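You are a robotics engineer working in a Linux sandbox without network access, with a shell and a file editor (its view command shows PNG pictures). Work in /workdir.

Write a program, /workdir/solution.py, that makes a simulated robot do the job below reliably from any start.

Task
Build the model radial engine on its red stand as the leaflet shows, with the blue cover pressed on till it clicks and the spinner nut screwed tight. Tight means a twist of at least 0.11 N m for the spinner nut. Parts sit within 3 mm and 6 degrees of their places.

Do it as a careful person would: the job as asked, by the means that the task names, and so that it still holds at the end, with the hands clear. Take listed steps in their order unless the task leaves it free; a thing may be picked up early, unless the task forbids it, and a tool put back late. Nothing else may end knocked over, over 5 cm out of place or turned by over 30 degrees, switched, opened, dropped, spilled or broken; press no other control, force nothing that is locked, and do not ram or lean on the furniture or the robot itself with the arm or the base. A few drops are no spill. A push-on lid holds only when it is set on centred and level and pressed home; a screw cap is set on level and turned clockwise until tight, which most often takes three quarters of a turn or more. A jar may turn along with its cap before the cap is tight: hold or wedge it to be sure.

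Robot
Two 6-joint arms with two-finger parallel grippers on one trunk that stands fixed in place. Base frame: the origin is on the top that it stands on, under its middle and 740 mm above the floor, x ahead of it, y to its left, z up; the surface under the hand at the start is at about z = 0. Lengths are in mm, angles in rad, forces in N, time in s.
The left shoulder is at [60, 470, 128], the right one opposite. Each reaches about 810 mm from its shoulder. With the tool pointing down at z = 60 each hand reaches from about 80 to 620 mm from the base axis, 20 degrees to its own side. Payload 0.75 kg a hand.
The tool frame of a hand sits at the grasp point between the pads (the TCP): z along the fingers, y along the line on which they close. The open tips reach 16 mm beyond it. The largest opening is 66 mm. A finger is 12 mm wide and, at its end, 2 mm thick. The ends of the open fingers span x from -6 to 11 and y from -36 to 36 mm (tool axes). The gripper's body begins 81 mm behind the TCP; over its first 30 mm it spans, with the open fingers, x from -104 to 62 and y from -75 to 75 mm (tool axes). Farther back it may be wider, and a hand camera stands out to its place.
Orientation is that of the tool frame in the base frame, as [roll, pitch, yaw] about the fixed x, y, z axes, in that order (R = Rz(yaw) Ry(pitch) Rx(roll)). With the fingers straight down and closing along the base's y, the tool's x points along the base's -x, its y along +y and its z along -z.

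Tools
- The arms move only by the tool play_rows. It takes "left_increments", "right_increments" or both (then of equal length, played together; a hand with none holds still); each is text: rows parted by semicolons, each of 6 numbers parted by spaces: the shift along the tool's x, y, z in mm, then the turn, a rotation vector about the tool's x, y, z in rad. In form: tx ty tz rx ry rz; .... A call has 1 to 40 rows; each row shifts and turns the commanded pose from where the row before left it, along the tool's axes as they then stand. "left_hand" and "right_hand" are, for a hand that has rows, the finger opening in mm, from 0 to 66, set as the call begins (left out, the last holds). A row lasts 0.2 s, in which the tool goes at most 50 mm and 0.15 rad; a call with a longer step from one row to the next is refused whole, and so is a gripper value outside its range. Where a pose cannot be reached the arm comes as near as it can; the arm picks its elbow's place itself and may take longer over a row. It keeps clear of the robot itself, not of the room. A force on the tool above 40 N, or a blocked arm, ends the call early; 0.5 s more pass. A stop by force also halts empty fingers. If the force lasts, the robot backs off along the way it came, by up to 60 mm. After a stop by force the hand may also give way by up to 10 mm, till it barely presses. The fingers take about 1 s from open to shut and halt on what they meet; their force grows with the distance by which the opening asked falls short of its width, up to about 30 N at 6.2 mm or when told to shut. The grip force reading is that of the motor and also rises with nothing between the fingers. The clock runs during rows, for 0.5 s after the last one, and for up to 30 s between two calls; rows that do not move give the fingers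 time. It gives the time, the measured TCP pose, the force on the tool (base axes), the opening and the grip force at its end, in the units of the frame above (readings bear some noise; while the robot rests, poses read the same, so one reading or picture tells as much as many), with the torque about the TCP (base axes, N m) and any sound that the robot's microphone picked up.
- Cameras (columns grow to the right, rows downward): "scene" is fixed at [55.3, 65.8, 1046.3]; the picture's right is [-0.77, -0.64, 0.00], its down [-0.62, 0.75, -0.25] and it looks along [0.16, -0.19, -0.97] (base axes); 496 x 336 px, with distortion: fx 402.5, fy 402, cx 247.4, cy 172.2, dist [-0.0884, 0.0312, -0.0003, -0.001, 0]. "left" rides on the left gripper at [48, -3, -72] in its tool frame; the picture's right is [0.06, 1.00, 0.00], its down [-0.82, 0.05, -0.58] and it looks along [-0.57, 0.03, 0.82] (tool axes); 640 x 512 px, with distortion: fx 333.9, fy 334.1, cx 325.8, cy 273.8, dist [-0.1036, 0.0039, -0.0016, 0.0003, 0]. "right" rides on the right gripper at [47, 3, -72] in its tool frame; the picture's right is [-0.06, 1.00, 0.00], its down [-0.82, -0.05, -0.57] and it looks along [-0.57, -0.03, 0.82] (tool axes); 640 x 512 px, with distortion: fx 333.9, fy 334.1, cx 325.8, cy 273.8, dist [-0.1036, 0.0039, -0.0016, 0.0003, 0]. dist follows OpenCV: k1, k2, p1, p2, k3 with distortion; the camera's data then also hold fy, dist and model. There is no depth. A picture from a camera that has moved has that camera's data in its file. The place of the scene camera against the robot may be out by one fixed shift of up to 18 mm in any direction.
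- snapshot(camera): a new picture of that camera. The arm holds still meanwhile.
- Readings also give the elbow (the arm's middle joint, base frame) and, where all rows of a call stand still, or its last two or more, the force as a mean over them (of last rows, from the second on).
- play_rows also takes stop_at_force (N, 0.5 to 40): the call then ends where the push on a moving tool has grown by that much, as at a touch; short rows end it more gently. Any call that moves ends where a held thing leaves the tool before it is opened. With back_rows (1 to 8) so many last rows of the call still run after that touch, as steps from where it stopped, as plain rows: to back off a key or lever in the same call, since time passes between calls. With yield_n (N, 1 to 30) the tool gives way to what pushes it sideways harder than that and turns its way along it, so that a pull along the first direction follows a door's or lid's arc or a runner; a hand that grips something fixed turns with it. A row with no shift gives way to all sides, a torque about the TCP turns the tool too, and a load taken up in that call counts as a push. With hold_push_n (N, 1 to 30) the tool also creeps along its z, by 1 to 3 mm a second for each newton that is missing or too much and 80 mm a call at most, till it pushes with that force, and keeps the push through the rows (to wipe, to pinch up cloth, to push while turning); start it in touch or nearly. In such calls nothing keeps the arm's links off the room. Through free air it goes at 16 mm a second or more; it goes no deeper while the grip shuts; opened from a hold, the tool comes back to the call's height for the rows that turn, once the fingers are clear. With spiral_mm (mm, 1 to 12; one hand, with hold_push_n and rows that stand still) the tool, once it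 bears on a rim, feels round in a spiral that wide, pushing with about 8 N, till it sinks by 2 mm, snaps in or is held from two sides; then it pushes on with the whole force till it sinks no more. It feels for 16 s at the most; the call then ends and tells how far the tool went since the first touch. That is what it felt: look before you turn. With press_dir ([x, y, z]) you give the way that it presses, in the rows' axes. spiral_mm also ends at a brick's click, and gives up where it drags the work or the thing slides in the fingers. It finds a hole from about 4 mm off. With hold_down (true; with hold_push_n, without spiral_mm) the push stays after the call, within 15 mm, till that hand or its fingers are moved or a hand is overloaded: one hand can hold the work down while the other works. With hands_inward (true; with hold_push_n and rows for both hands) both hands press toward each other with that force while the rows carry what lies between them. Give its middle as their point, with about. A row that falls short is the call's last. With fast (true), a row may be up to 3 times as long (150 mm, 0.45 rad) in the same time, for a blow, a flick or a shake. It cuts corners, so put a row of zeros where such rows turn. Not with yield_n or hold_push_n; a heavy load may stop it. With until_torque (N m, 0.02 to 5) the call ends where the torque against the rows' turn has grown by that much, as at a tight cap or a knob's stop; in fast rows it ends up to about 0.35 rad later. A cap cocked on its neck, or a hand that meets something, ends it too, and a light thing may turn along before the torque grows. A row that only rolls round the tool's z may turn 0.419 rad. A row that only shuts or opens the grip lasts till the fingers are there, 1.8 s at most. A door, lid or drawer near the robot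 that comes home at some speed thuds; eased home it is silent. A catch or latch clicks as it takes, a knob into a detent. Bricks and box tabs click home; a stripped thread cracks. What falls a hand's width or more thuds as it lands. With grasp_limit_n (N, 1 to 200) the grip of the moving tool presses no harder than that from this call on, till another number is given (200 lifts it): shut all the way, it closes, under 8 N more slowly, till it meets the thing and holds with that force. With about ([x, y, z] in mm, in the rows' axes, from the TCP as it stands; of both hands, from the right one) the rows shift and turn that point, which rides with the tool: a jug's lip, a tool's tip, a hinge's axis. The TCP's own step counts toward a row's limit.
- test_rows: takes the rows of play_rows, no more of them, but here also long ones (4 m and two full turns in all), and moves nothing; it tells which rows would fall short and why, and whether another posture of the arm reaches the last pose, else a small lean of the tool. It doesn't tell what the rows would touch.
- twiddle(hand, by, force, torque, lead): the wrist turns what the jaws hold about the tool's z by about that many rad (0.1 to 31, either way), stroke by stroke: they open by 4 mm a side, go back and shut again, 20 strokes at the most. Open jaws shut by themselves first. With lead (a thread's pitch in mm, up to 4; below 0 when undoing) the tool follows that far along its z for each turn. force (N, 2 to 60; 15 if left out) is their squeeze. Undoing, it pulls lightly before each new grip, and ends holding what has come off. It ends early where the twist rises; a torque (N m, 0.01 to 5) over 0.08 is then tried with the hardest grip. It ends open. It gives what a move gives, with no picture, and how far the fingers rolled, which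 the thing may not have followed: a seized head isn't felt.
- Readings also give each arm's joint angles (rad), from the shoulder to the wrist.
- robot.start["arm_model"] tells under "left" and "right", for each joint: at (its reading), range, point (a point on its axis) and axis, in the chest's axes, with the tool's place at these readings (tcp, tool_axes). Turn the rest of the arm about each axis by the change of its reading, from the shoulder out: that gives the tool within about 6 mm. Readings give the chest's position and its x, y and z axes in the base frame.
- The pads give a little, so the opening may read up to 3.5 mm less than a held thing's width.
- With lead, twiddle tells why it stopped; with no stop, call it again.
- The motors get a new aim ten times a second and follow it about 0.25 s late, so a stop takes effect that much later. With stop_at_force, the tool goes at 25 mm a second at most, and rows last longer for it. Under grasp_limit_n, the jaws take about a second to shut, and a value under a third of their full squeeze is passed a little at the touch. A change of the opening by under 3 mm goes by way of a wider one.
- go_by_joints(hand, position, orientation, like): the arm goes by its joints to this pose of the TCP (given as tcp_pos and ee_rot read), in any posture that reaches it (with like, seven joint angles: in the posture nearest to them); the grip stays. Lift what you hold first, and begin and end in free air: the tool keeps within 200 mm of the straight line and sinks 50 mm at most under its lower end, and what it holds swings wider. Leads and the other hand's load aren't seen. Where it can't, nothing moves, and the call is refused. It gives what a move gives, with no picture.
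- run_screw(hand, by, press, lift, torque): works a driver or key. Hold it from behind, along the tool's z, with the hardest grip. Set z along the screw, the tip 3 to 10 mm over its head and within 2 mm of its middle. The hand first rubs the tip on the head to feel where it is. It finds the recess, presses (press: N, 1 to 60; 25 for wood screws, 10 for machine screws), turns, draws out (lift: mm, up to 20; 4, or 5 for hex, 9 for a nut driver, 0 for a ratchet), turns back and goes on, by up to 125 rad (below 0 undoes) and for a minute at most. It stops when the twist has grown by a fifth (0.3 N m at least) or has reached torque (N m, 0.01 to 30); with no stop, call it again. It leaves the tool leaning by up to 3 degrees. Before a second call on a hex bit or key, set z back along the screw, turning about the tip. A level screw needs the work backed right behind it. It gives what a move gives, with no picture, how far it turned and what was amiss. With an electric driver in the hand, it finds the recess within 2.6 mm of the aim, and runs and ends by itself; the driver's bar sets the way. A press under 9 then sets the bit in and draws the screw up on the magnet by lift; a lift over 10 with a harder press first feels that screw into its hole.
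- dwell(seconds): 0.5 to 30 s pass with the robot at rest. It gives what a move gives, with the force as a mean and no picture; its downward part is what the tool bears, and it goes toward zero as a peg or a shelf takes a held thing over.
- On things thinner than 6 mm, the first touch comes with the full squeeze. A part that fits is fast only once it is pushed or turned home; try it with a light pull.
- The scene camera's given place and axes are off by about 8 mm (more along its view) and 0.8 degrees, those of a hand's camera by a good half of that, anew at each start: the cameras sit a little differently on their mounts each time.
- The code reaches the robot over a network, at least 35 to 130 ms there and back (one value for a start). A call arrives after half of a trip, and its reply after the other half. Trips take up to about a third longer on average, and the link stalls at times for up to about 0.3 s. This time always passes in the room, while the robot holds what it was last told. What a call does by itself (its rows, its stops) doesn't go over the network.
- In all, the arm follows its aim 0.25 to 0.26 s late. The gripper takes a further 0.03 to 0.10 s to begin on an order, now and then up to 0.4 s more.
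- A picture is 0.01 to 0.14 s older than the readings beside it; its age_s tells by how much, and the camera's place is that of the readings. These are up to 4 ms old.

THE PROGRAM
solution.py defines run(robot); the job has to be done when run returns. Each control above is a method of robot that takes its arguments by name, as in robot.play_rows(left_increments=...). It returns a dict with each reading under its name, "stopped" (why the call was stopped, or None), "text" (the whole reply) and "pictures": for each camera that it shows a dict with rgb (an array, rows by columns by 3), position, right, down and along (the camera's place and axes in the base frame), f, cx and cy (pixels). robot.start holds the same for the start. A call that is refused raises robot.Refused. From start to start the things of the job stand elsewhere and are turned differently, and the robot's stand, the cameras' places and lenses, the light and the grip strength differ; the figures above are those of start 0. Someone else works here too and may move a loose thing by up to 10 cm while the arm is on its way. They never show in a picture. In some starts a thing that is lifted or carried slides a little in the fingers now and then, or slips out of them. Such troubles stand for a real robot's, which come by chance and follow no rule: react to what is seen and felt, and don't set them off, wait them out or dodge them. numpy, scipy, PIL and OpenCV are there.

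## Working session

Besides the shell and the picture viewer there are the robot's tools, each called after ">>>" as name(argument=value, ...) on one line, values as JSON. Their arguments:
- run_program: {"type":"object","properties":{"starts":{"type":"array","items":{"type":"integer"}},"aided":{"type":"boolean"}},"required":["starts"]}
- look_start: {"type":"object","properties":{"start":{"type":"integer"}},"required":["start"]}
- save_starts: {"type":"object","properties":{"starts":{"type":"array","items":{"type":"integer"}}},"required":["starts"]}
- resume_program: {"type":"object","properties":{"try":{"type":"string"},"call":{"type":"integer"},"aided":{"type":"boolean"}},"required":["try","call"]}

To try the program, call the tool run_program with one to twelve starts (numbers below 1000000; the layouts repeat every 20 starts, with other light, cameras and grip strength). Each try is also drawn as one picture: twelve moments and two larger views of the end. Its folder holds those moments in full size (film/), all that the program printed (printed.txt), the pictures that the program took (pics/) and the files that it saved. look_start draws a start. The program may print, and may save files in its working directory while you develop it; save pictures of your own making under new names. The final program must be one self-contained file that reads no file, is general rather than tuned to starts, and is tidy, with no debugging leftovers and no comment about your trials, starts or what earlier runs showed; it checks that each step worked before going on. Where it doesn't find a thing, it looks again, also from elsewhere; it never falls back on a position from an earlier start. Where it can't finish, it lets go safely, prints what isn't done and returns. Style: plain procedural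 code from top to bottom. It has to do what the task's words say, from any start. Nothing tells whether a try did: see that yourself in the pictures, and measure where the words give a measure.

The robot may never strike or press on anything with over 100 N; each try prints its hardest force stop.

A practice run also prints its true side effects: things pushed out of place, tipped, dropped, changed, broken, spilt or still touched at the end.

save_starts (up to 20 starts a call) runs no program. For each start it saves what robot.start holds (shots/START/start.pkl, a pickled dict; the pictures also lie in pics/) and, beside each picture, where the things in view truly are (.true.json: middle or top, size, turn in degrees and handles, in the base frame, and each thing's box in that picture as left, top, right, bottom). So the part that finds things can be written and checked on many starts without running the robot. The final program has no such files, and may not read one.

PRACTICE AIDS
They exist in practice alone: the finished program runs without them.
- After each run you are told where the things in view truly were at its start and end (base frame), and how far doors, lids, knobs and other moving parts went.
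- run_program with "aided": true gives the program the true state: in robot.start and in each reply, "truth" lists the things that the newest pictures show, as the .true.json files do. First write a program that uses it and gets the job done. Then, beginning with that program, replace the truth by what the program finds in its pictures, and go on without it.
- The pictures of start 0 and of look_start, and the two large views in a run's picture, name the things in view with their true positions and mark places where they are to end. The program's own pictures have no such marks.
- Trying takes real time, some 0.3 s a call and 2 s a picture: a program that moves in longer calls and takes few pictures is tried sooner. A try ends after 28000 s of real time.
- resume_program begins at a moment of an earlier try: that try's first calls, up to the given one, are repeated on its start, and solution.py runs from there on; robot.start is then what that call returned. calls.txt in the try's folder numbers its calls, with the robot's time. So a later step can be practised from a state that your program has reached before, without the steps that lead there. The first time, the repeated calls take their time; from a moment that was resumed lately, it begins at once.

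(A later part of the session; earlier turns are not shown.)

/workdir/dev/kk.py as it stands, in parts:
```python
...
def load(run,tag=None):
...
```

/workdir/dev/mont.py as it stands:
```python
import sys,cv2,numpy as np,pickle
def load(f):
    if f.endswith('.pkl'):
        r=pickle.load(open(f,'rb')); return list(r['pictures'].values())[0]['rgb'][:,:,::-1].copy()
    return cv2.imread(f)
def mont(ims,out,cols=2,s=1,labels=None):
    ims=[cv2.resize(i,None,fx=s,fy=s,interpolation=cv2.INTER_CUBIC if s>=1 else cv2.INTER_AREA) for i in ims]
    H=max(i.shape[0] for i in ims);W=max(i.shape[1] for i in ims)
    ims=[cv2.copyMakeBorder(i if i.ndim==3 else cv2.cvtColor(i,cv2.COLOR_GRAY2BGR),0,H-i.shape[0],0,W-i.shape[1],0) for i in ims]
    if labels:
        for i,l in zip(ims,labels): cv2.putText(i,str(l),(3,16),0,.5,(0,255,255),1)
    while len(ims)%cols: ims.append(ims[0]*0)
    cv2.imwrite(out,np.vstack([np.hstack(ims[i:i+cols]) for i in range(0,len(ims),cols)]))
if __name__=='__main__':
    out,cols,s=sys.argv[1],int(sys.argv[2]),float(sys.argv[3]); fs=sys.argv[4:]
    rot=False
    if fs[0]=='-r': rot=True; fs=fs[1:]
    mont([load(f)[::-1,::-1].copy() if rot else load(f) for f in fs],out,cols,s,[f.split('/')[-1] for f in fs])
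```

```bash
cd /workdir; cat src/75_nut.py src/80_start.py src/90_run.py src/dbg.py; cat dev/kk.py dev/xr.py
```

```text
# ---------------------------------------------------------------- tightening

NUT_HOME, PITCH = 127.3, 1.
NUT_WIDTH, NUT_OPENING, STROKE = 25.5, 37., 2.7
TIGHT, WRIST_DRAG = .11, .05  # N m
GRIP_POINT = np.array([0, 0, 13.])


def nearer_arm():
    return min(S.arms, key=lambda arm: norm((arm.shoulder - arm.stand - S.engine.pose[:3, 3])[:2]))


def round_shaft(arm, height, roll):
    """The tool pose with the fingertips round the shaft at this height: upright, or leaning as little as the arm needs."""
    x, y = S.engine.pose[:2, 3]
    axis = np.cross(UP, unit((arm.shoulder - arm.stand - [x, y, 0]) * [1, 1, 0]))
    for lean in np.arange(0, 20, .25) * DEG:
        q = joints_for(arm, shift(x, y, height) @ turn(*axis * lean) @ upright() @ shift(z=-FINGERTIP[2]))
        if q[2] > .79:
            break
    return tool_at(arm, np.r_[q[:5], roll])


def roll_to(arm, angle):
    """Turn the last joint alone."""
    last = np.linspace(arm.aim[5], angle, int(abs(angle - arm.aim[5]) / .41) + 2)[1:]
    return play(arm, [np.r_[arm.aim[:5], a] for a in last], rest=1)


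def centre_on_nut(arm, height, roll):
    """Bring the open fingers round the shaft, their tips to this height."""
    settle(arm, round_shaft(arm, height, arm.q[5]), 3, 8, 3 * DEG, GRIP_POINT)
    roll_to(arm, roll)
    T = round_shaft(arm, height, roll)
    for _ in range(3):
        settle(arm, T, 2.5, 1.5, 1 * DEG, GRIP_POINT)
        line_up(arm, GRIP_POINT, apply(T, GRIP_POINT), .45)
        dbg('   centred', difference(tool_at(arm), T) / [1, 1, 1, DEG, DEG, DEG])  # DBG
        if norm(apply(tool_at(arm), GRIP_POINT) - apply(T, GRIP_POINT)) < 2.8:
            return
    raise Trouble('the fingers do not get round the nut')


def nut_height(arm):
    """The height of the nut's underside, from a picture."""
    nut = S.parts['nut'][0]
    for _ in range(2):
        pic = look(arm)
        check_engine(pic)
        fit = refit(nut, pic, (.4, .4, 3), (1, 1, 1))
        dbg('   nut', told(inv(S.engine.pose) @ fit.pose), '%.2f %.2f' % (fit.match, fit.colour), truth_near(nut.kind, fit.pose))  # DBG
        if fit.good:
            height = (inv(S.engine.pose) @ fit.pose)[2, 3]
            nut.pose = S.engine.pose @ shift(z=height)
            return height
        roll_to(arm, -np.sign(arm.q[5]) * 1.2)
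    nut.done = False
    lose(nut)
    raise Trouble('the nut is not on the shaft')


def spin_down(arm, high, low):
    """Run the nut down from one height to another with a light grip, in long strokes."""
    count = int((high - low) / PITCH * np.pi / STROKE) + 1
    roll = (high - low) / PITCH * np.pi / count
    for level in np.linspace(high, low, count + 1)[1:]:
        centre_on_nut(arm, level - .5, -roll)
        set_grip(arm, 0, 3, grasp_limit_n=6)
        if abs(arm.width - NUT_WIDTH) < 2:
            roll_to(arm, roll)
        dbg('   stroke', level, apply(tool_at(arm), GRIP_POINT), arm.width, arm.squeeze, arm.twist)  # DBG
        set_grip(arm, NUT_OPENING, 2)


def wrench(arm, height):
    """A short stroke with the full grip, pressing so that the stand stays. True if the nut has stood up to more than its twist."""
    centre_on_nut(arm, height + 1.5, -.8)
    set_grip(arm, 0, 4, grasp_limit_n=200)
    bear_down(arm, 4, GRIP_POINT)
    twists = [0.]
    while arm.aim[5] < .8 + .4 * (twists[-1] > .7 * TIGHT) and min(twists[-8:]) < .7 * TIGHT and abs(arm.width - NUT_WIDTH) < 2:
        if not roll_to(arm, arm.aim[5] + (.04 if twists[-1] > .7 * TIGHT else .12)):
            break
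        twists.append((arm.twist + STIFFNESS[5] * (arm.aim[5] - arm.q[5]) / 1000) / 2 - WRIST_DRAG)
        dbg('   twist %.2f' % twists[-1], arm.twist, apply(tool_at(arm), GRIP_POINT), arm.width, arm.squeeze, 'lag', (arm.q - arm.aim) * 1e3)  # DBG
    relax(arm)
    set_grip(arm, NUT_OPENING, 2)
    return np.median(twists[-5:]) > 1.15 * TIGHT


def tighten():
    """Long light strokes till the nut is nearly home, for they would drag the stand there; then short firm ones."""
    nut, arm = S.parts['nut'][0], nearer_arm()
    if not nut.done:
        mount('nut', 0)
    take_turn(arm)
    height = (inv(S.engine.pose) @ nut.pose)[2, 3]
    travel(arm, joints_for(arm, round_shaft(arm, SHAFT_TOP + HOVER, 0)), NUT_OPENING)
    nut_height(arm)
    glide(arm, round_shaft(arm, height + 22, 0), 6)
    centre_on_nut(arm, height + 22, 0)
    glide(arm, round_shaft(arm, height, 0), 4)
    if nut_height(arm) > nut.kind.seat[2, 3] - 1.3:
        spin_down(arm, nut.kind.seat[2, 3], NUT_HOME + .5)
    save_state('wrench')  # DBG
    for _ in range(16):
        height = nut_height(arm) - .7
        if height > NUT_HOME + 2.5:
            spin_down(arm, height, NUT_HOME + 1.3)
        elif wrench(arm, max(height, NUT_HOME)):
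            return glide(arm, round_shaft(arm, SHAFT_TOP + HOVER, arm.q[5]), 6)
    raise Trouble('the nut does not get tight')


def propeller_off(arm):
    """By what angle the propeller stands off its line in the leaflet, from a picture."""
    propeller, pic = S.parts['propeller'][0], look(arm)
    check_engine(pic)
    fit = refit(propeller, pic, (.6, .6, 1), (1, 1, 10))
    dbg('   propeller', told(inv(S.engine.pose) @ fit.pose), '%.2f %.2f' % (fit.match, fit.colour), truth_near(propeller.kind, fit.pose))  # DBG
    if not fit.good:
        raise Trouble('the propeller does not show on the shaft')
    propeller.pose = fit.pose
    return wrap(heading(fit.pose) - heading(S.engine.pose) - np.pi / 2, np.pi)


def straighten():
    """Push the propeller's nearer blade round to its line with the side of an open finger."""
    arm, propeller = nearer_arm(), S.parts['propeller'][0]

    def astride(angle, aside, height):
        return S.engine.pose @ turn(z=angle + arm.side * np.pi / 2) @ shift(90, aside, height) @ upright(np.pi) @ TIP

    for _ in range(4):
        travel(arm, joints_for(arm, astride(0, 0, 170)), OPEN)
        off = propeller_off(arm)
        if abs(off) < 2.5 * DEG:
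            return
        glide(arm, astride(off, 0, 135), 7)
        glide(arm, astride(off, 0, 106), 5)
        glide(arm, astride(off, -21 * np.sign(off) * .8, 106), 4)
        glide(arm, astride(0, -21.5 * np.sign(off), 106), 2.5, rest=2)
        glide(arm, astride(0, 0, 106), 5)
        glide(arm, astride(0, 0, 170), 7)
    raise Trouble('the propeller does not stand as in the leaflet')


# ---------------------------------------------------------------- the job

def lens_of(picture):
    K = np.array([[picture['f'], 0, picture['cx']], [0, picture.get('fy', picture['f']), picture['cy']], [0, 0, 1]], float)
    return Bag(K=K, dist=np.array(picture.get('dist', np.zeros(5)), float), size=np.shape(picture['rgb'])[:2])


def make_world():
    S.kinds = make_kinds()
    teach_handling(S.kinds)
    S.finger, S.body = make_hand()
    S.engine = Bag(kind=S.kinds.crankcase, pose=np.eye(4), held=False)
    S.parts = {name: [Bag(kind=kind, pose=None, last=None, held=False, done=False, loose=name == 'cover', parked=0, failed=[])
                      for _ in range(7 if name == 'cylinder' else 1)]
               for name, kind in vars(S.kinds).items() if hasattr(kind, 'seat')}
    S.things = [S.engine] + sum(S.parts.values(), [])


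def set_up(robot):
    S.robot, S.arms, S.clicks = robot, [], 0
    make_world()
    for name, side in (('left', 1), ('right', -1)):
        picture = robot.start['pictures'][name]
        arm = Bag(name=name, side=side, shoulder=SHOULDER * [1, side, 1], drift=np.zeros(6), band=np.zeros((2, 6)),
                  sightings=[], tips=None, aim_known=False, grip=OPEN, load=None, lens=lens_of(picture),
                  given_mount=inv(read_pose(robot.start, name)) @ camera_pose(picture))
        set_model(arm, MODEL_GUESS)
        arm.home = inverse(arm, shift(250, 410 * side, 260) @ upright(-.3 * side))
        S.arms.append(arm)
    take_readings(robot.start)
    for arm in S.arms:
        arm.aim = arm.q
        steer(arm, arm.home)


STEPS = ([('exhaust', 0)] + [('cylinder', slot) for slot in (0, 1, 6, 2, 5, 3, 4)]
         + [(name, 0) for name in ('cover', 'ignition', 'housing', 'propeller', 'spacer', 'nut')])


def build():
    for name, slot in STEPS[sum(getattr(thing, 'done', 0) for thing in S.things):]:
        save_state('%s %d' % (name, slot))  # DBG
        mount(name, slot)
    save_state('tighten')  # DBG
    persist(tighten)
    save_state('straighten')  # DBG
    persist(straighten)


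def run(robot):
    set_up(robot)
    try:
        take_stock()
        build()
    except Trouble as trouble:
        print('Not done:', trouble)
        dbg('GIVEN UP', trouble)  # DBG
        recover()
    for arm in S.arms:
        travel(arm, arm.home, OPEN)


import pickle as _pk, time as _tm, os as _os
np.set_printoptions(precision=2, suppress=True, linewidth=200)
_D = Bag(pics=[], t0=_tm.process_time(), truth=None, sim=0, n=0, calls=0, log=[], aims=[], C=None)
def dbg(*a):
    print('[%d %4.0f]' % (_D.calls, _D.sim), *a, file=open('dbg.txt', 'a'))
def told(T, ref=None):
    d = difference(T, np.eye(4) if ref is None else ref)
    if ref is None and tilt(T) < 1: d[3:] = np.r_[rotvec(T @ turn(z=-heading(T)))[:2], heading(T)]
    return '(%.1f %.1f %.1f | %.1f %.1f %.1f)' % (*d[:3], *d[3:] / DEG)
def keep(arm, pic):
    _D.n += 1
    flush_pics(1)
    png = cv2.imencode('.jpg', pic.rgb[:, :, ::-1], [cv2.IMWRITE_JPEG_QUALITY, 97, cv2.IMWRITE_JPEG_SAMPLING_FACTOR, cv2.IMWRITE_JPEG_SAMPLING_FACTOR_444])[1]
    _D.pics.append((dict(n=_D.n, call=_D.calls, arm=arm.name, truth=_D.truth, stand=arm.stand.copy(), given=arm.given_mount, model=arm.model.copy(), tag=getattr(S, 'tag', ''),
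                         png=png, before=world_state(), green=getattr(arm, 'green', None)), pic))
def world_state():
    return [{k: v for k, v in vars(t).items() if k != 'kind'} for t in S.things]
def flush_pics(more=0):
    if not more: _pk.dump((_D.log, _D.aims + [[a.aim for a in S.arms]]), open('log.pkl', 'wb'))
    _os.makedirs('k', exist_ok=True)
    while _D.pics:
        d, pic = _D.pics.pop(0)
        d.update({k: v for k, v in vars(pic).items() if not (isinstance(v, np.ndarray) and v.size > 5000)})
        d['after'] = world_state()
        _pk.dump(d, open('k/%04d.pkl' % d['call'], 'wb'))
def save_state(tag):
    _os.makedirs('st', exist_ok=True)
    if not _os.path.exists('st/views.pkl'):
        _pk.dump([Bag(**{**vars(v), 'names': cv2.imencode('.png', v.names)[1]}) for v in S.views], open('st/views.pkl', 'wb'))
    _pk.dump(([{k: v for k, v in vars(a).items() if k != 'load'} for a in S.arms], world_state(), S.clicks, _D.C, tag), open('st/%04d.pkl' % _D.calls, 'wb'))
    dbg('STATE', tag, 'cpu %.0f' % (_tm.process_time() - _D.t0))
def load_state(robot, folder, n):
    S.robot, S.settles = robot, []
    make_world()
    arms, things, S.clicks, _D.C, tag = _pk.load(open('%s/st/%04d.pkl' % (folder, n), 'rb'))
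    S.arms = [Bag(load=None, **a) for a in arms]
    for t, d in zip(S.things, things):
        vars(t).update(d)
        if t.pose is not None: t.pose = pose(Rotation.from_matrix(t.pose[:3, :3]).as_matrix(), t.pose[:3, 3])
    S.views = _pk.load(open(folder + '/st/views.pkl', 'rb'))
    for v in S.views: v.names = cv2.imdecode(v.names, 0)
    _D.calls = n
    return tag
_call = call
def call(control, **args):
    flush_pics(1)
    _D.aims.append([getattr(a, 'aim', np.zeros(6)).copy() for a in S.arms])
    r = _call(control, **args)
    _D.calls += 1; _D.sim = r.get('time_s', _D.sim); _D.truth = r.get('truth', _D.truth)
    for t in _D.truth or []:
        if t['name'] == 'engine project board' and _D.C is None: _D.C = np.r_[t['centre'][:2], 0] + [38, 0, 0]
    for arm in S.arms:
        if arm.name + '_force' in r: _D.log.append((_D.calls, _D.sim, arm.name, control, getattr(S, 'tag', ''), arm.q.copy(), np.array(r[arm.name + '_force'] + r[arm.name + '_ft_torque']), arm.width, arm.squeeze))
    _D.last = r
    odd = {k: v for k, v in r.items() if not k.startswith(('left_', 'right_', 'chest', 'left joints', 'right joints')) and k not in ('stopped', 'text', 'time_s', 'truth', 'pictures', 'taken')}
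    if odd or r['stopped']: dbg('   reply', control, r['stopped'], odd)
    return r
def truth_near(kind, T):
    if not _D.truth or _D.C is None: return ''
    c = apply(T, kind.middle)
    same = [(np.array(t['centre']) - _D.C, t['yaw'], t['tilt']) for t in _D.truth if t['name'] == kind.name]
    if not same: return 'T:unseen'
    p, yaw, tl = min(same, key=lambda s: norm(s[0] - c))
    eng = [t for t in _D.truth if t['name'] == 'crankcase']
    return 'T:%+.0f %+.0f %+.0f z%d y%d t%d' % (*(p - c), p[2], yaw, tl) + (' E%d %d %d' % (*(np.array(eng[0]['centre']) - _D.C)[:2], eng[0]['yaw'] + 90) if eng else '')
_run = run
def run(robot):
    try: _run(robot)
    finally:
        dbg('END', 'cpu %.0f' % (_tm.process_time() - _D.t0)); flush_pics()
def resume_from(folder, n, then=None):
    global set_up, take_stock
    def set_up(robot):
        dbg('RESUMED', load_state(robot, '/workdir/runs/' + folder, n))
        if then: then()
    def take_stock(): pass
"""tools for the pictures kept by debug builds"""
import sys,glob,pickle,os
sys.path.insert(0,'/workdir/dev')
_src=''.join(open(f).read() for f in sorted(glob.glob('/workdir/src/[0-9]*.py')))
exec(compile(_src,'src','exec'))
from mont import mont
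np.set_printoptions(precision=2, suppress=True, linewidth=190)
QUIET=[False]
def dbg(*a):
    if not QUIET[0]: print(*a)
def keep(*a): pass
def truth_near(*a): return ''
def told(T, ref=None):
    d = difference(T, np.eye(4) if ref is None else ref)
    if ref is None and tilt(T) < 1: d[3:] = np.r_[rotvec(T @ turn(z=-heading(T)))[:2], heading(T)]
    return '(%.1f %.1f %.1f | %.1f %.1f %.1f)' % (*d[:3], *d[3:] / DEG)
def K(run,call=None):
    f=run if call is None else glob.glob('/workdir/runs/%s*/k/%04d.pkl'%(run,call))[0]
    d=pickle.load(open(f,'rb')); p=Bag(**d); p.rgb=cv2.imdecode(d['png'],1)[:,:,::-1].copy(); return p
def calls(run): return [int(os.path.basename(f)[:4]) for f in sorted(glob.glob('/workdir/runs/%s*/k/*.pkl'%run))]
def bgr(p,gamma=.75): return (255*(np.clip(p.rgb,0,255)/255)**gamma).astype('u1')[:,:,::-1].copy()
def zoom(p,X,half,s,lines=(),gamma=.75,flip=True,pts=(),uv=None):
    u,v=project(p,np.array(X,float)) if uv is None else uv; u0,v0=int(u-half),int(v-half)
    M=np.array([[s,0,-u0*s+(s-1)/2],[0,s,-v0*s+(s-1)/2]],float)
    im=cv2.warpAffine(bgr(p,gamma),M,(int(2*half*s),int(2*half*s)),flags=cv2.INTER_CUBIC)
    return over(p,im,M,lines,pts,flip)
def over(p,im,M,lines,pts,flip):
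    for L in lines:
        col=(0,255,255)
        if isinstance(L,tuple): L,col=L
        uv=project(p,np.array(L,float))@M[:,:2].T+M[:,2]
        cv2.polylines(im,[np.int32(np.clip(uv,-1e5,1e5)*16)],False,col,1,cv2.LINE_AA,4)
    for L in pts:
        col=(0,0,255)
        if isinstance(L,tuple): L,col=L
        L=np.array(L,float)
        for uv in (project(p,L) if L.shape[1]==3 else L)@M[:,:2].T+M[:,2]:
            cv2.circle(im,tuple(np.int32(np.clip(uv,-1e5,1e5)*16).tolist()),8,col,-1,cv2.LINE_AA,4)
    return im[::-1,::-1].copy() if flip else im
def full(p,lines=(),pts=(),gamma=.75,flip=True): return over(p,bgr(p,gamma),np.eye(3)[:2],lines,pts,flip)
def circ(c,r,z,n=64):
    a=np.linspace(0,2*np.pi,n+1); return np.c_[c[0]+r*np.cos(a),c[1]+r*np.sin(a),np.full(n+1,z)]
def plane(p,O,U,V,ur,vr,s,gamma=.7,step=5):
    us=np.arange(ur[0],ur[1],1/s); vs=np.arange(vr[1],vr[0],-1/s)
    X=np.array(O,float)+us[None,:,None]*np.array(U,float)+vs[:,None,None]*np.array(V,float)
    uv=project(p,X).astype('f4')
    im=cv2.remap(bgr(p,gamma),uv[...,0],uv[...,1],cv2.INTER_CUBIC)
    if step:
      for u in range(int(np.ceil(ur[0]/step))*step,int(ur[1])+1,step):
        for v in range(int(np.ceil(vr[0]/step))*step,int(vr[1])+1,step):
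            cv2.circle(im,(int(round((u-ur[0])*s)),int(round((vr[1]-v)*s))),1,(0,0,255),-1)
        cv2.putText(im,str(u),(int((u-ur[0])*s)-8,im.shape[0]-3),0,.35,(0,255,255),1)
      for v in range(int(np.ceil(vr[0]/step))*step,int(vr[1])+1,step): cv2.putText(im,str(v),(1,int((vr[1]-v)*s)+4),0,.35,(0,255,255),1)
    return im
if __name__=='__main__' and sys.argv[0].endswith('kk.py'):
    run=sys.argv[1]; cs=[int(c) for c in sys.argv[4:]] or calls(run)
    mont([full(K(run,c)) for c in cs],'/workdir/v/a.png',int(sys.argv[2]),float(sys.argv[3]),cs)
def old_pics():
    out={}
    for k,p in pickle.load(open('/workdir/dev/pics4.pkl','rb')).items():
        out[k]=Bag(rgb=np.float32(p['rgb']),K=p['K'],dist=p['D'],camera=pose(p['R'],p['c']),truth=p.get('truth'))
    return out
RUNS=sorted(os.path.basename(d) for d in glob.glob('/workdir/runs/01[01]_start*'))
def init():
    make_world()
def centre_of(run):
    n=int(run.split('start')[1])%20
    l=[l for l in open('/workdir/truth_all.txt') if 'crankcase' in l][n]
    return np.array([float(v) for v in l.split('[')[1].split(',')[:2]]+[0])
def kind_named(n): return ([k for k in vars(S.kinds).values() if k.name==n] or [None])[0]
def truth_of(p,C):
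    out=[]
    for t in p.truth:
        k=kind_named(t['name'])
        if k is None or k is S.kinds.crankcase: continue
        mid=(k.corners.min(0)+k.corners.max(0))/2
        out.append(Bag(kind=k,centre=np.array(t['centre'])-C,yaw=t['yaw']*DEG,tilt=t['tilt']*DEG,mid=mid,pose=shift(*(np.array(t['centre'])-C))@turn(z=t['yaw']*DEG)@shift(*-mid)))
    return out
def load(run,tag=None):
    out=[]
    for c in calls(run):
        d=pickle.load(open('/workdir/runs/%s/k/%04d.pkl'%(run,c),'rb'))
        if tag is None or d['tag'].startswith(tag):
            p=K(run,c); p.run=run
            p.hand=Bag(lens=Bag(K=p.K,dist=p.dist,size=(512,640)),mount=p.mount,name=p.arm)
            p.free=past_fingers(p.hand,p.width); out.append(p)
    return out
MATC=np.float32([62,95,76])
def prep(P):
    for arm in ('left','right'):
        m=[np.median(p.rgb[(p.green>0)&(p.free>0)],0) for p in P if p.arm==arm and p.tag=='survey' and ((p.green>0)&(p.free>0)).sum()>5000]
        for p in P:
            if p.arm==arm:
                p.mat=np.median(m,0); p.tones=cv2.GaussianBlur(p.rgb,(0,0),.6)*np.float32(MATC/p.mat); p.things=[]
    return P
def drawfit(p,thing,T,half=None,size=380,extra=()):
    X,a=outline(thing.kind,apply(inv(T),p.camera[:3,3]),500); X=apply(T,X); sh=unobstructed(p,X,thing,S.things)
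    c=apply(T,(thing.kind.corners.min(0)+thing.kind.corners.max(0))/2)
    half=half or int(min(thing.kind.radius,70)*1.25*334/norm(c-p.camera[:3,3]))
    u,v=project(p,c); s=size/2/half; M=np.array([[s,0,-(u-half)*s],[0,s,-(v-half)*s]])
    im=cv2.warpAffine(bgr(p,.65),M,(size,size),flags=cv2.INTER_CUBIC)
    for Y,col in [(X[sh],(0,255,255))]+list(extra):
      for uv in project(p,Y)@M[:,:2].T+M[:,2]: cv2.circle(im,tuple(np.int32(np.clip(uv,-1e4,1e4)*16).tolist()),9,col,-1,cv2.LINE_AA,4)
    return im[::-1,::-1].copy()
def close_sets(run):
    P=prep(load(run)); C=centre_of(run); out=[]
    for tag in dict.fromkeys(p.tag for p in P if p.tag.startswith('close')):
        ps=[p for p in P if p.tag==tag]; name=' '.join(tag.split()[1:-2]); xy=np.array(tag.split()[-2:],float)
        tr=[t for t in truth_of(ps[-1],C) if t.kind.name==name and norm(t.pose[:2,3]-xy)<6]
        if tr: out.append((tr[0],ps))
    return P,out
def restore(p,when='before'):
    """world and arm as they were at a kept picture; develops it"""
    if not hasattr(S,'kinds'): make_world()
    for t,d in zip(S.things,getattr(p,when)): vars(t).update({k:(v.copy() if isinstance(v,np.ndarray) else v) for k,v in d.items()})
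    side=1 if p.arm=='left' else -1
    arm=Bag(name=p.arm,side=side,shoulder=SHOULDER*[1,side,1],drift=np.zeros(6),given_mount=p.given,lens=Bag(K=p.K,dist=p.dist,size=(512,640)),green=p.green,q=p.q,width=p.width)
    set_model(arm,p.model); arm.drift=joints_for(arm,p.camera@inv(arm.mount))-p.q
    arm.load=([t for t in S.things if t.held] or [None])[0]
    p.free=past_fingers(arm,p.width); rgb=p.rgb; develop(arm,p); p.rgb=rgb
    S.arms=[arm]
    return arm
def true_off(p,kind,T,C):
    c=apply(T,kind.middle); same=[(np.array(t['centre'])-C,t['yaw'],t['tilt']) for t in p.truth if t['name']==kind.name]
    if not same: return None
    x,yaw,tl=min(same,key=lambda s:norm(s[0]-c)); return x-c,wrap(yaw-heading(T)/DEG,360),tl
def C_of(run):
    for c in calls(run)[:12]:
        for t in K(run,c).truth:
            if t['name']=='engine project board': return np.r_[t['centre'][:2],0]+[38,0,0]
resume_from('019_start43', 550)
```

```bash
cd /workdir; cat src/30_camera.py src/40_fit.py; cat /tmp/sub.py; cat dev/testplan.py | head -60
```

```text
# ---------------------------------------------------------------- pictures and the mat's grid

GRID = np.array([2., 0.])
STAND_RADIUS, STAND_TOP = 70., 23.


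def camera_pose(picture):
    u, _, vt = np.linalg.svd(np.array([picture['right'], picture['down'], picture['along']], float).T)
    return pose(u @ vt, picture['position'])


def project(pic, X, camera=None):
    Y = apply(inv(pic.camera if camera is None else camera), X)
    depth = np.maximum(Y[..., 2], 1e-3)
    x, y = Y[..., 0] / depth, Y[..., 1] / depth
    k1, k2, p1, p2 = pic.dist[:4]
    r2 = np.minimum(x * x + y * y, 3.)
    g = 1 + k1 * r2 + k2 * r2 * r2
    xy = np.stack([x * g + 2 * p1 * x * y + p2 * (r2 + 2 * x * x), y * g + p1 * (r2 + 2 * y * y) + 2 * p2 * x * y], -1)
    return np.clip(xy * np.diag(pic.K)[:2] + pic.K[:2, 2], -5e3, 5e3)


def rays(pic, uv):
    xy = cv2.undistortPointsIter(np.float64(uv).reshape(-1, 1, 2), pic.K, pic.dist, None, None, (3, 20, 1e-7))
    return np.c_[xy.reshape(-1, 2), np.ones(len(xy))]


def sample(image, uv, outside=0):
    """Values of an image at pixel positions of any shape."""
    flat = np.float32(uv).reshape(-1, 2)
    padded = np.pad(flat, ((0, 256 - len(flat) % 256), (0, 0))).reshape(-1, 256, 2)
    values = cv2.remap(image, padded, None, cv2.INTER_LINEAR, borderValue=(outside,) * 4)
    return values.reshape((-1,) + image.shape[2:])[:len(flat)].reshape(uv.shape[:-1] + image.shape[2:])


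def green(pic):
    """Mask of the mat's colour."""
    r, g, b = cv2.split(cv2.GaussianBlur(np.float32(pic.rgb), (0, 0), 1.5) + 4)
    return np.float32((g > 1.22 * r) & (g > 1.04 * b) & (b > .55 * g) & (g > 16))


def grid_lines(pic):
    """Rays to points on the mat's lines, and the normals of the planes through camera and line."""
    G = cv2.GaussianBlur(np.log(pic.rgb @ np.float32([.4, .35, .25]) + 8), (0, 0), 1.1)
    gx, gy = cv2.Sobel(G, -1, 1, 0, scale=1 / 8), cv2.Sobel(G, -1, 0, 1, scale=1 / 8)
    xx, xy, yy = [cv2.GaussianBlur(cv2.Sobel(G, -1, a, b, scale=1 / 4), (0, 0), .6) for a, b in ((2, 0), (1, 1), (0, 2))]
    spread = np.hypot((xx - yy) / 2, xy)
    ridge = spread - (xx + yy) / 2
    a = .5 * np.arctan2(-2 * xy, yy - xx)
    nx, ny = np.cos(a), np.sin(a)
    t = (gx * nx + gy * ny) / np.maximum(ridge, 1e-6)
    ok = (cv2.erode(green(pic), np.ones((7, 7))) > 0) & (np.abs(t) < .55) & (ridge > 0) & (spread > .33 * ridge)
    if ok.sum() < 300:
        return None
    ok &= ridge > max(np.percentile(ridge[ok], 45), .004)
    v, u = [i[::ok.sum() // 3500 + 1] for i in np.nonzero(ok)]
    if len(u) < 150:
        return None
    c2, s2 = [cv2.GaussianBlur(m * spread * (ridge > 0), (0, 0), 2.2)[v, u] for m in (yy - xx, -2 * xy)]
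    a = .5 * np.arctan2(s2, c2)
    uv = np.c_[u + (t * nx)[v, u], v + (t * ny)[v, u]]
    r = rays(pic, uv)
    return r, unit(np.cross(r, rays(pic, uv + np.c_[-np.sin(a), np.cos(a)])))


def lock_on_grid(r, axis, camera, span):
    """Fit the camera so that each ray meets a line of the 10 mm grid, from a small patch outwards."""
    index, height = np.arange(len(r)), camera[2, 3] - MAT
    D = r @ camera[:3, :3].T
    G = D[:, :2] / -D[:, 2:]
    away = norm(G - G[np.argmin(norm(G - np.median(G, 0)))]) * height
    patch = max(np.percentile(away, 20), 25)
    near = np.exp(-(away / patch) ** 2)
    heights = height + np.arange(-span, span + .1)
    Z = np.array([np.exp(.2j * np.pi * np.outer(heights, G[axis == a, a])) @ near[axis == a] for a in (0, 1)])
    best = np.argmax(np.abs(Z).sum(0))
    first = T = pose(camera[:3, :3], np.r_[GRID - np.angle(Z[:, best]) * 5 / np.pi, heights[best] + MAT])
    for grow, soft in zip((.8, .8, 1, 1.2, 1.5, 2, 2.5, 3.5, 5, 9, 9, 9), (2, 1.5, 1.5, 1.5, 1.5, 1.2, 1.2, 1, .8, .6, .5, .4)):
        D = r @ T[:3, :3].T
        depth = (MAT - T[2, 3]) / np.minimum(D[:, 2], -.05)
        V = D * depth[:, None]
        e = wrap(T[axis, 3] + V[index, axis] - GRID[axis], 10)
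        A = np.eye(3)[axis]
        A[:, 2] = -V[index, axis] / V[:, 2]
        J = np.c_[A, np.cross(V, A)]
        blur = norm(A) * depth / 150
        W = np.exp(-(away / patch / grow) ** 2) / (1 + (e / soft / np.maximum(blur, .8)) ** 2) ** 2 / blur ** 2
        P = np.diag([.01, .01, .01, 1e4, 1e4, 1e4]) / grow ** 2
        H = (J.T * W) @ J + P
        T = nudged(T, -np.linalg.solve(H, (J.T * W) @ e + P @ difference(T, first)))
    T[:2, 3] += 10 * np.round((camera - T)[:2, 3] / 10)
    return Bag(camera=T, share=np.mean(np.abs(e) < np.clip(.5 * blur, .5, 1.2)), weight=H / .6 ** 2)


def camera_from_grid(pic, rough):
    """Camera pose from the mat's lines, but for whole squares; None where they don't tell it."""
    lines = grid_lines(pic)
    if lines is None:
        return None
    r, normals = lines
    T = pic.camera
    for soft in (.15, .1, .06, .05, .04, .04, 0) if rough else (0,):
        N = normals @ T[:3, :3].T
        along = (np.abs(N[:, 1]) < np.abs(N[:, 0])).astype(int)
        e = N[np.arange(len(N)), along]
        if soft:
            J, W = np.cross(N, np.eye(3)[along]), 1 / (1 + (e / soft) ** 2) ** 2
            w = np.linalg.solve((J.T * W) @ J + .3 * np.eye(3), (J.T * W) @ e + .3 * difference(T, pic.camera)[3:])
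            T = nudged(T, np.r_[0, 0, 0, -w])
    keep = (np.abs(e) < .17) & (r @ T[2, :3] < -.3)
    if min(np.sum(keep & (along == 0)), np.sum(keep & (along == 1))) < 80:
        return None
    best = None
    for w in [np.zeros(3)] + (list(np.r_[np.eye(3), -np.eye(3)] * .03) if rough else []):
        fit = lock_on_grid(r[keep], 1 - along[keep], nudged(T, np.r_[0, 0, 0, w]), 35 if rough else 4)
        best = fit if best is None or fit.share > best.share else best
        if best.share > .8:
            break
    return best if best.share > .62 else None


def squares_off(pic, camera, reach):
    """By how many mm, in whole squares, the mat lies off along x and y, and how plainly; below 0 if it fits nowhere."""
    x, y = np.mgrid[-211.25 - reach:140 + reach:2.5, -311.25 - reach:312 + reach:2.5]
    X = np.stack([x, y, np.full(x.shape, MAT)], -1)
    to, uv = camera[:3, 3] - X, project(pic, X, camera)
    votes = (sample(green(pic), uv) - .5) * (sample(pic.free, uv) > 0) * (unit(to)[..., 2] > .5)
    behind_stand = np.minimum(norm(X[..., :2]), norm((X + to * (STAND_TOP - MAT - 2) / to[..., 2:])[..., :2])) < STAND_RADIUS
    cut = slice(int(reach / 2.5), -int(reach / 2.5))
    mat = ((off_board(X) < 0) & ~behind_stand)[cut, cut]
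    score = cv2.matchTemplate(np.float32(votes), np.float32(mat), cv2.TM_CCORR)[::4, ::4]
    best = np.array(np.unravel_index(score.argmax(), score.shape))
    leads = np.array([np.diff(np.sort(score.max(axis))[-2:])[0] for axis in (1, 0)])
    squares = (best * 10. - reach) * (leads > 10)
    stray = np.sum((votes > 0) & (off_board(X - np.r_[squares, 0]) > 4)) / (np.sum(votes > 0) + 1)
    dbg('squares', squares, leads.round(), round(stray, 3))  # DBG
    return squares, leads * (stray < .008) - (stray >= .008)


def past_fingers(arm, width):
    """Mask of the pixels that the fingers leave free."""
    free = np.ones(arm.lens.size, np.uint8)
    for points in np.split(fingers(width), 2):
        points = points[apply(inv(arm.mount), points)[:, 2] > 8]
        cv2.fillConvexPoly(free, cv2.convexHull(np.int32(project(arm.lens, points, arm.mount))), 0)
    return cv2.erode(free, np.ones((7, 7)))


def snapshot(arm):
    """A picture of a hand's camera, placed by the arm's model."""
    call('dwell', seconds=.5)
    picture = call('snapshot', camera=arm.name)['pictures'][arm.name]
    pic = Bag(rgb=np.uint8(picture['rgb']), K=arm.lens.K, dist=arm.lens.dist, q=arm.q, width=arm.width)
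    place_by_model(arm, pic)
    keep(arm, pic)  # DBG
    return pic


def place_by_model(arm, pic):
    arm.drift = np.zeros(6)
    pic.camera, pic.mount, pic.free = tool_at(arm, pic.q) @ arm.mount, arm.mount, past_fingers(arm, pic.width)


def place_by_grid(arm, pic):
    """Correct a picture's camera pose by the grid, and with it the arm's model nearby."""
    fit = camera_from_grid(pic, False)
    if fit:
        d = difference(fit.camera, pic.camera)
        d = np.linalg.solve(fit.weight + np.diag(1 / np.array([1, 1, 1, .004, .004, .004]) ** 2), fit.weight @ d)
        pic.grid = np.r_[d[:3], d[3:] / DEG]  # DBG
        if norm(d[:3]) < 4.5 and norm(d[3:]) < 1.5 * DEG:
            pic.camera = nudged(pic.camera, d)
            arm.drift = np.clip(joints_for(arm, pic.camera @ inv(arm.mount)) - pic.q, -.06, .06)


def look(arm):
    pic = snapshot(arm)
    place_by_grid(arm, pic)
    develop(arm, pic)
    return pic


# ---------------------------------------------------------------- fitting shapes to pictures

def in_the_open(kind, X, eye):
    """Which points this shape does not hide from the eye; all in the shape's frame."""
    steps = np.r_[1.2:8:.9, 8:min(2 * kind.radius, 110):1.8]
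    return distance_to(kind, X[:, None] + unit(eye - X)[:, None] * steps[:, None]).min(1) > -.35


def outline(kind, eye, count):
    """Points on the edges that show from eye, and for each the way across it, square to the line of sight."""
    X, along, a, b = np.moveaxis(kind.edges, 1, 0)
    ray = unit(eye - X)
    fa, fb = np.sum(a * ray, 1), np.sum(b * ray, 1)
    across = np.cross(along, ray)
    sharp = np.sum(a * b, 1) < .8
    shows = (fa * fb <= 0) | (sharp & (np.minimum(fa, fb) > .12))
    if kind.paints[0] == 'brass':  # seen at a slant, polished walls mirror what is behind them
        shows = np.where(sharp, np.maximum(fa, fb) > .35, shows)
    i = np.nonzero(shows & (norm(across) > .35))[0]
    i = i[np.linspace(0, len(i) - 1, min(len(i), int(1.5 * count))).astype(int)]
    i = i[in_the_open(kind, X[i], eye)]
    return X[i], unit(across[i]) * np.sign(np.sum(across[i] * (a + b)[i], 1))[:, None]


def unobstructed(pic, X, thing, among):
    """Which points lie in the picture, hidden neither by the fingers nor by other things."""
    eye = pic.camera[:3, 3]
    shown = sample(pic.free, project(pic, X)) > 0
    if thing.held:
        in_picture = sample(pic.names + 1, project(pic, X)) > 0
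        shown |= in_picture & (np.abs(apply(pic.mount @ inv(pic.camera), X)[:, 1]) < pic.width / 2 - .3)
    for other in among:
        if other is not thing and other.pose is not None:
            Y, e = apply(inv(other.pose), X), apply(inv(other.pose), eye)
            ray = unit(e - Y)
            t = np.maximum(-np.sum(Y * ray, 1), 0)
            i = np.nonzero(shown & (norm(Y + ray * t[:, None]) < other.kind.radius))[0]
            steps = np.maximum(t[i, None] + np.arange(-other.kind.radius, other.kind.radius, 2), 2)
            shown[i] = distance_to(other.kind, Y[i, None] + ray[i, None] * steps[..., None]).min(1, initial=FAR) > 0
    return shown


def edge_profiles(thing, T, pic, reach, count, among):
    """For points of the outline: how strong an edge the picture has at each half pixel across it."""
    eye = pic.camera[:3, 3]
    X, across = outline(thing.kind, apply(inv(T), eye), count)
    X, across = apply(T, X), across @ T[:3, :3].T
    shown = unobstructed(pic, X, thing, among)
    X, across = X[shown], across[shown]
    uv = project(pic, X)
    step = project(pic, X + .1 * across) - uv
    along = unit(project(pic, X + .1 * np.cross(across, unit(eye - X))) - uv)
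    normal = along[:, ::-1] * [1, -1]
    size = np.sum(step * normal, 1) * 10
    at = uv[:, None] + normal[:, None] * np.arange(-reach - 1, reach + 1.1, .5)[:, None]
    values = sum(sample(pic.tones, at + along[:, None] * side) for side in (-1.5, 0, 1.5)) / 3
    inside = np.all((at > 2) & (at < np.array(pic.free.shape[::-1]) - 3), -1)
    change = norm(values[:, 3:-1] - values[:, 1:-3]) * inside[:, 2:-2] / (values.mean((1, 2))[:, None] + 20)
    return X, across / np.maximum(np.abs(size), .01)[:, None], np.where((size < 0)[:, None], change[:, ::-1], change)


def edge_peaks(change):
    """Where each profile has its edges, to a fraction of a pixel, and how much each counts."""
    before, here, after = change[:, :-2], change[:, 1:-1], change[:, 2:]
    bulge = np.maximum(2 * here - before - after, 1e-6)
    places = (np.arange(here.shape[1]) - here.shape[1] // 2 + np.clip((after - before) / bulge / 2, -.5, .5)) / 2
    strength = np.maximum(here - .025, 0)
    return places, (here >= before) & (here > after), strength / (strength + .15) * here / (change.max(1, keepdims=True) + .02)


def fit_shape(thing, T, pictures, prior, stages=(7, 4, 2.5), count=260, among=None, riders=()):
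    """The pose near T at which the outline of the thing, and of those that ride on it, lies on edges.
    prior(T) gives further residuals."""
    for reach in stages:
        shapes = [(thing, T, count)] + [(rider, T @ inv(thing.pose) @ rider.pose, count // 6) for rider in riders]
        lines = [edge_profiles(one, U, pic, np.ceil(reach), n, S.things if among is None else among)
                 for one, U, n in shapes for pic in pictures]
        X, across, change = [np.concatenate(parts) for parts in zip(*lines)]
        if len(X) < 12:
            return Bag(pose=T, match=0., points=0, weight=np.zeros((6, 6)))
        places, peak, strength = edge_peaks(change)
        J = np.c_[across, np.cross(X - T[:3, 3], across)] / np.sum(across ** 2, 1)[:, None]
        r = prior(T)
        P = np.array([prior(nudged(T, d)) - r for d in np.eye(6) * 1e-4]).T * 1e4
        d = np.zeros(6)
        for width in np.geomspace(.5 * reach, max(.18 * reach, .6), 8):
            off = places - (J @ d)[:, None]
            pull = peak * strength * np.exp(-.5 * (off / width) ** 2)
            total = pull.sum(1)
            W = total / (total + .08) / (4 * width ** 2)
            H = (J.T * W) @ J + P.T @ P
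            d += np.linalg.solve(H, (J.T * W) @ (np.sum(pull * off, 1) / (total + 1e-9)) - P.T @ (r + P @ d))
        T = nudged(T, d)
    return Bag(pose=T, match=np.mean(total / (total + .15)), points=len(X), weight=H)


def near(T, mm, degrees, axes=np.eye(4)):
    """A prior that ties a pose to T, within so much along and about the given axes."""
    scale = np.r_[np.broadcast_to(mm, 3), np.broadcast_to(degrees, 3) * DEG]
    return lambda U: (difference(U, T).reshape(2, 3) @ axes[:3, :3]).ravel() / scale
def sub(f,a,b,n=1):
    f='/workdir/src/'+f
    s=open(f).read(); assert s.count(a)>=1,(f,a); open(f,'w').write(s.replace(a,b) if n==0 else s.replace(a,b,n))
def cut(f,a,b,new):
    """replace from the start of a up to (not including) b"""
    f='/workdir/src/'+f
    s=open(f).read(); i=s.index(a); j=s.index(b,i+1) if b else len(s); open(f,'w').write(s[:i]+new+s[j:])
exec(open('/workdir/dev/h.py').read())
import time
D=pickle.load(open('/workdir/dev/poses.pkl','rb'))
def grip_told(m): return told(m.grip@turn(y=np.pi))
for run in RUNS[int(sys.argv[1])::2]:
    if run.endswith('25'): continue
    make_world(); P=pics(run,'survey'); t0=time.time()
    for p in P: develop(Bag(green=p.mat),p)
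    S.views=P; S.arms=[]
    for nm in ('left','right'):
        p=[p for p in P if p.arm==nm][-1]; a=mkarm(p); set_model(a,p.model); a.load=None; S.arms.append(a)
    for n,T,m,c,tl in D[run]:
        free=[t for t in S.things if t.kind.name==n and t.pose is None]
        if free: free[0].pose=levelled(free[0].kind,T)[0]
    print(run,centre_of(run)[:2]); left=[t for t in S.parts['cylinder'] if t.pose is not None]; s=''
    for name,k in [('exhaust',0)]+[('cylinder',k) for k in (0,1,6,2,5,3,4)]+[(n,0) for n in ('cover','ignition','housing','propeller','spacer','nut')]:
        things=left if name=='cylinder' else [t for t in S.parts[name] if t.pose is not None]
        if not things: s+=' %s?'%name[:3]; continue
        seat=turn(z=k*SECTOR)@things[0].kind.seat; s+=' |%s%d'%(name[:3],k)
        for i in range(4):
            try: m=plan([t for t in things if t.parked] or things,seat)
            except Trouble as e: s+=' NONE'; break
            g=rotvec(m.grip@turn(y=np.pi)); z=m.grip[:3,2]
            s+=' %s%s%.1f'%(m.arm.name[0].upper(),'p' if m.parking else '',m.cost)+('' if name!='cylinder' else '(%s%d,%d)'%('f' if m.grip[0,0]<0 else 'h',-np.arcsin(z[0])/DEG,np.arctan2(z[1],-z[2])/DEG))
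            m.thing.pose=m.goal; m.thing.parked+=m.parking
            if not m.parking:
                if name=='cylinder': left=[t for t in left if t is not m.thing]
                break
    print(s,' t%.0f'%(time.time()-t0))
```

```bash
cd /workdir; grep -n "pop" -B28 -A14 runs/025_start125/dbg.txt | cut -c1-220; sed -n 395,412p runs/025_start125/calls.txt | cut -c1-260
```

```text
208-[364  600]    down [0.08 0.09 2.44]
209-[369  606]    engine (-0.1 0.5 0.9 | 0.2 0.2 0.1) 0.57 186 grid [ 0.41 -0.25 -0.23 -0.13  0.08  0.  ]
210-[369  606]    ON finned cylinder (-0.1 0.4 -0.5 | -0.3 2.8 0.1) 0.64 0.90 [0.61 0.6 ] T:-0 -1 -1 z59 y-154 t2 E0 0 0
211-[369  606] STATE cover 0 cpu 55
212-[369  606] MOVE right blue cover (-215.3 -155.1 0.0 | 0.0 -0.0 1.1) seat 1.2 grip (3.1 0.0 25.5 | 0.0 -0.0 0.0)
213-[373  618]    place blue cover (-215.7 -155.0 0.6 | -0.3 0.3 47.7) moved (-0.3 0.0 0.6 | -0.3 0.3 1.6) 0.61 0.60 T:+1 -0 -0 z10 y98 t0 E0 0 0
214-[377  623]    at grip [-0.03  0.24 -0.55]
215-[378  625]    shut 30.5 32.8
216-[382  630]    in hand  (0.1 -0.1 0.2 | -0.0 -0.1 -0.1) 0.63 0.24 [0.31 0.31 0.31] w 30.5 T:+0 +0 +0 z46 y98 t0 E0 0 0
217-[385  637]    in hand  (0.1 0.0 0.2 | -0.1 -0.0 -0.1) 0.58 0.89 [0.55 0.55 0.56] w 30.5 T:-0 -0 -0 z153 y35 t0 E0 0 0
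218-[385  637]    engine (0.0 0.3 1.7 | 0.0 0.0 -0.1) 0.55 197 grid [ 0.33  0.27  0.43 -0.02  0.05 -0.08]
219-[389  641]    unsettled [ 0.91 -1.04  1.83  0.41 -0.89 -0.1 ]
220-[390  642]    lined up 1 [-0.67 -0.12]
221-[390  642]    over gate [-0.65  0.23 68.27]
222-[391  644]    by arm [-0.05  0.63 59.72]
223-[393  646]    in hand  (0.1 0.0 0.2 | -0.1 -0.0 -0.1) 0.60 0.89 [0.57 0.56 0.57] w 30.5 T:-0 -0 -1 z137 y35 t2 E0 0 0
224-[393  646]    engine (-0.0 0.5 1.1 | 0.0 -0.0 0.1) 0.50 185 grid [ 0.35  0.41  0.17  0.    0.02 -0.11]
225-[393  646]    gate 67.9 [ 0.1   0.65 60.01]
226-[396  649]    in hand  (0.1 -0.0 0.4 | -0.0 -0.2 -0.2) 0.60 0.89 [0.56 0.57 0.57] w 30.5 T:-0 -0 -0 z121 y40 t1 E0 0 0
227-[396  649]    engine (-0.2 0.1 1.1 | 0.0 0.0 -0.3) 0.47 170 grid [ 0.13  0.45  0.09 -0.01 -0.01 -0.11]
228-[400  653]    lined up 4 [ 0.21 -0.22]
229-[400  653]    over gate [ 0.08 -0.23 41.3 ]
230-[401  656]    by arm [ 0.28 -0.11 31.42]
231-[403  657]    in hand  (0.1 -0.0 0.3 | -0.0 -0.2 -0.1) 0.58 0.88 [0.55 0.55 0.55] w 30.5 T:-0 -0 -1 z109 y40 t2 E0 0 0
232-[403  657]    engine (-0.2 0.2 1.2 | 0.0 0.0 -0.3) 0.43 163 grid [ 0.03  0.43  0.17 -0.05 -0.05 -0.08]
233-[403  657]    gate 39.4 [ 0.26 -0.26 31.56]
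234-[405  662]    reply play_rows None {'heard': 'snap'}
235-[405  662]    down [0.02 0.17 0.05]
236:[406  663]    reply play_rows None {'heard': 'pop'}
237-[410  668]    engine (-0.0 0.6 0.8 | 0.1 -0.0 0.0) 0.49 193 grid [ 0.3   0.37  0.09 -0.02  0.03 -0.11]
238-[410  668]    ON blue cover (0.3 -0.5 1.5 | -0.1 0.1 0.0) 0.55 0.92 [0.53 0.15 0.23] T:-0 +0 -1 z78 y40 t0 E0 0 0
239-[410  668] STATE ignition 0 cpu 62
240-[410  668] MOVE right ignition ring (-83.9 -232.3 17.1 | -0.0 -0.0 1.2) seat 0.8 grip (3.1 0.0 17.6 | 0.0 -0.0 0.0)
241-[413  674]    place ignition ring (-84.2 -232.2 17.8 | 0.2 0.6 -26.0) moved (-0.3 0.2 0.7 | 0.2 0.6 2.8) 0.60 0.97 T:+0 +0 +0 z23 y-90 t0 E0 0 0
242-[417  680]    at grip [0.58 0.95 0.11]
243-[418  681]    shut 43.7 33.1
244-[422  686]    in hand  (0.1 -0.1 -0.3 | 0.1 -0.2 -0.2) 0.58 0.96 [0.57 0.56 0.56] w 43.7 T:+1 +0 -0 z58 y-90 t0 E0 0 0
245-[425  693]    in hand  (0.4 -0.2 -0.6 | 0.7 0.4 -0.1) 0.58 0.88 [0.54 0.54 0.55] w 43.7 T:+0 -1 -1 z151 y-79 t1 E0 0 0
246-[425  693]    engine (-0.0 0.4 1.3 | 0.0 0.0 -0.1) 0.57 832 grid [ 0.1   0.49  0.29  0.03  0.01 -0.13]
247-[428  698]    in hand  (0.2 -0.1 -0.3 | 0.2 -0.3 0.0) 0.53 0.81 [0.48 0.48 0.47] w 43.7 T:+0 +0 -0 z95 y-79 t1 E0 0 0
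248-[428  698]    engine (-0.2 0.3 1.0 | 0.0 0.1 -0.1) 0.50 632 grid [ 0.04  0.25 -0.13 -0.    0.01 -0.06]
249-[429  700]    lined up 1 [-0.09  0.11]
250-[429  700]    over gate [ 0.06  0.36 16.09]
395 648.8 s dwell
396 648.9 s snapshot
397 650.5 s go_by_joints
398 651.4 s go_by_joints
399 652.1 s go_by_joints
400 653.0 s go_by_joints
401 655.7 s play_rows
402 656.8 s dwell
403 656.9 s snapshot
404 660.0 s play_rows
405 662.0 s play_rows
406 663.0 s play_rows
407 664.4 s play_rows
408 666.6 s play_rows
409 667.6 s dwell
410 667.7 s snapshot
411 673.0 s play_rows
412 674.1 s dwell
```

```bash
cd /workdir; cat > /tmp/g.py <<'E'
exec(open('/workdir/dev/kk.py').read())
log,aims=pickle.load(open('/workdir/runs/025_start125/log.pkl','rb'))
for l in log:
    if 403<=l[0]<=408 and l[2]=='right':
        print(l[0],l[3],'q',(l[5]*1e3).round(),'lag',((l[5]-aims[l[0]][1])*1e3).round(1),'F',l[6],l[7],l[8])
E
./py /tmp/g.py; grep -h "heard" runs/02[45]*/dbg.txt | sed 's/.*heard/heard/' | sort | uniq -c; cat py
```

```text
404 play_rows q [1027.  698.  914.   59. 1547. 1310.] lag [ 3.7 52.9 -9.2 -4.9 10.5  0.8] F [15.   25.5   2.4  -0.34  0.08 -0.02] 30.5 32.6
405 play_rows q [1027.  710.  918.   61. 1538. 1311.] lag [-0.4 -4.2  8.3  1.   0.8  3. ] F [-4.3  -5.8   4.4  -0.01  0.22  0.05] 30.5 33.3
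406 play_rows q [1027.  713.  908.   60. 1549. 1311.] lag [-0.6 29.4 -4.8  0.3 10.  -0.4] F [ -8.7  -12.3   -5.9    0.43  -0.12  -0.04] 30.5 33.2
407 play_rows q [1027.  713.  910.   61. 1546. 1311.] lag [-0.4 29.  -2.7  1.8  6.6 -0.4] F [ 8.9  13.4   3.6  -0.36  0.11  0.04] 38.3 0.0
408 play_rows q [1027.  731.  746.   59. 1699. 1312.] lag [ 1.5 13.5 -4.6 -0.6  8.1 -0.8] F [-13.8  -23.5   -7.     0.36  -0.18   0.  ] 38.3 0.0
      2 heard': 'pop'}
      1 heard': 'snap', 'stops so far': '1, the hardest at 43 N'}
     22 heard': 'snap'}
#!/bin/bash
cd /workdir/dev; PYTHONPATH=/workdir/dev:$PYTHONPATH OMP_NUM_THREADS=1 OPENBLAS_NUM_THREADS=1 exec python3 "$@"
```

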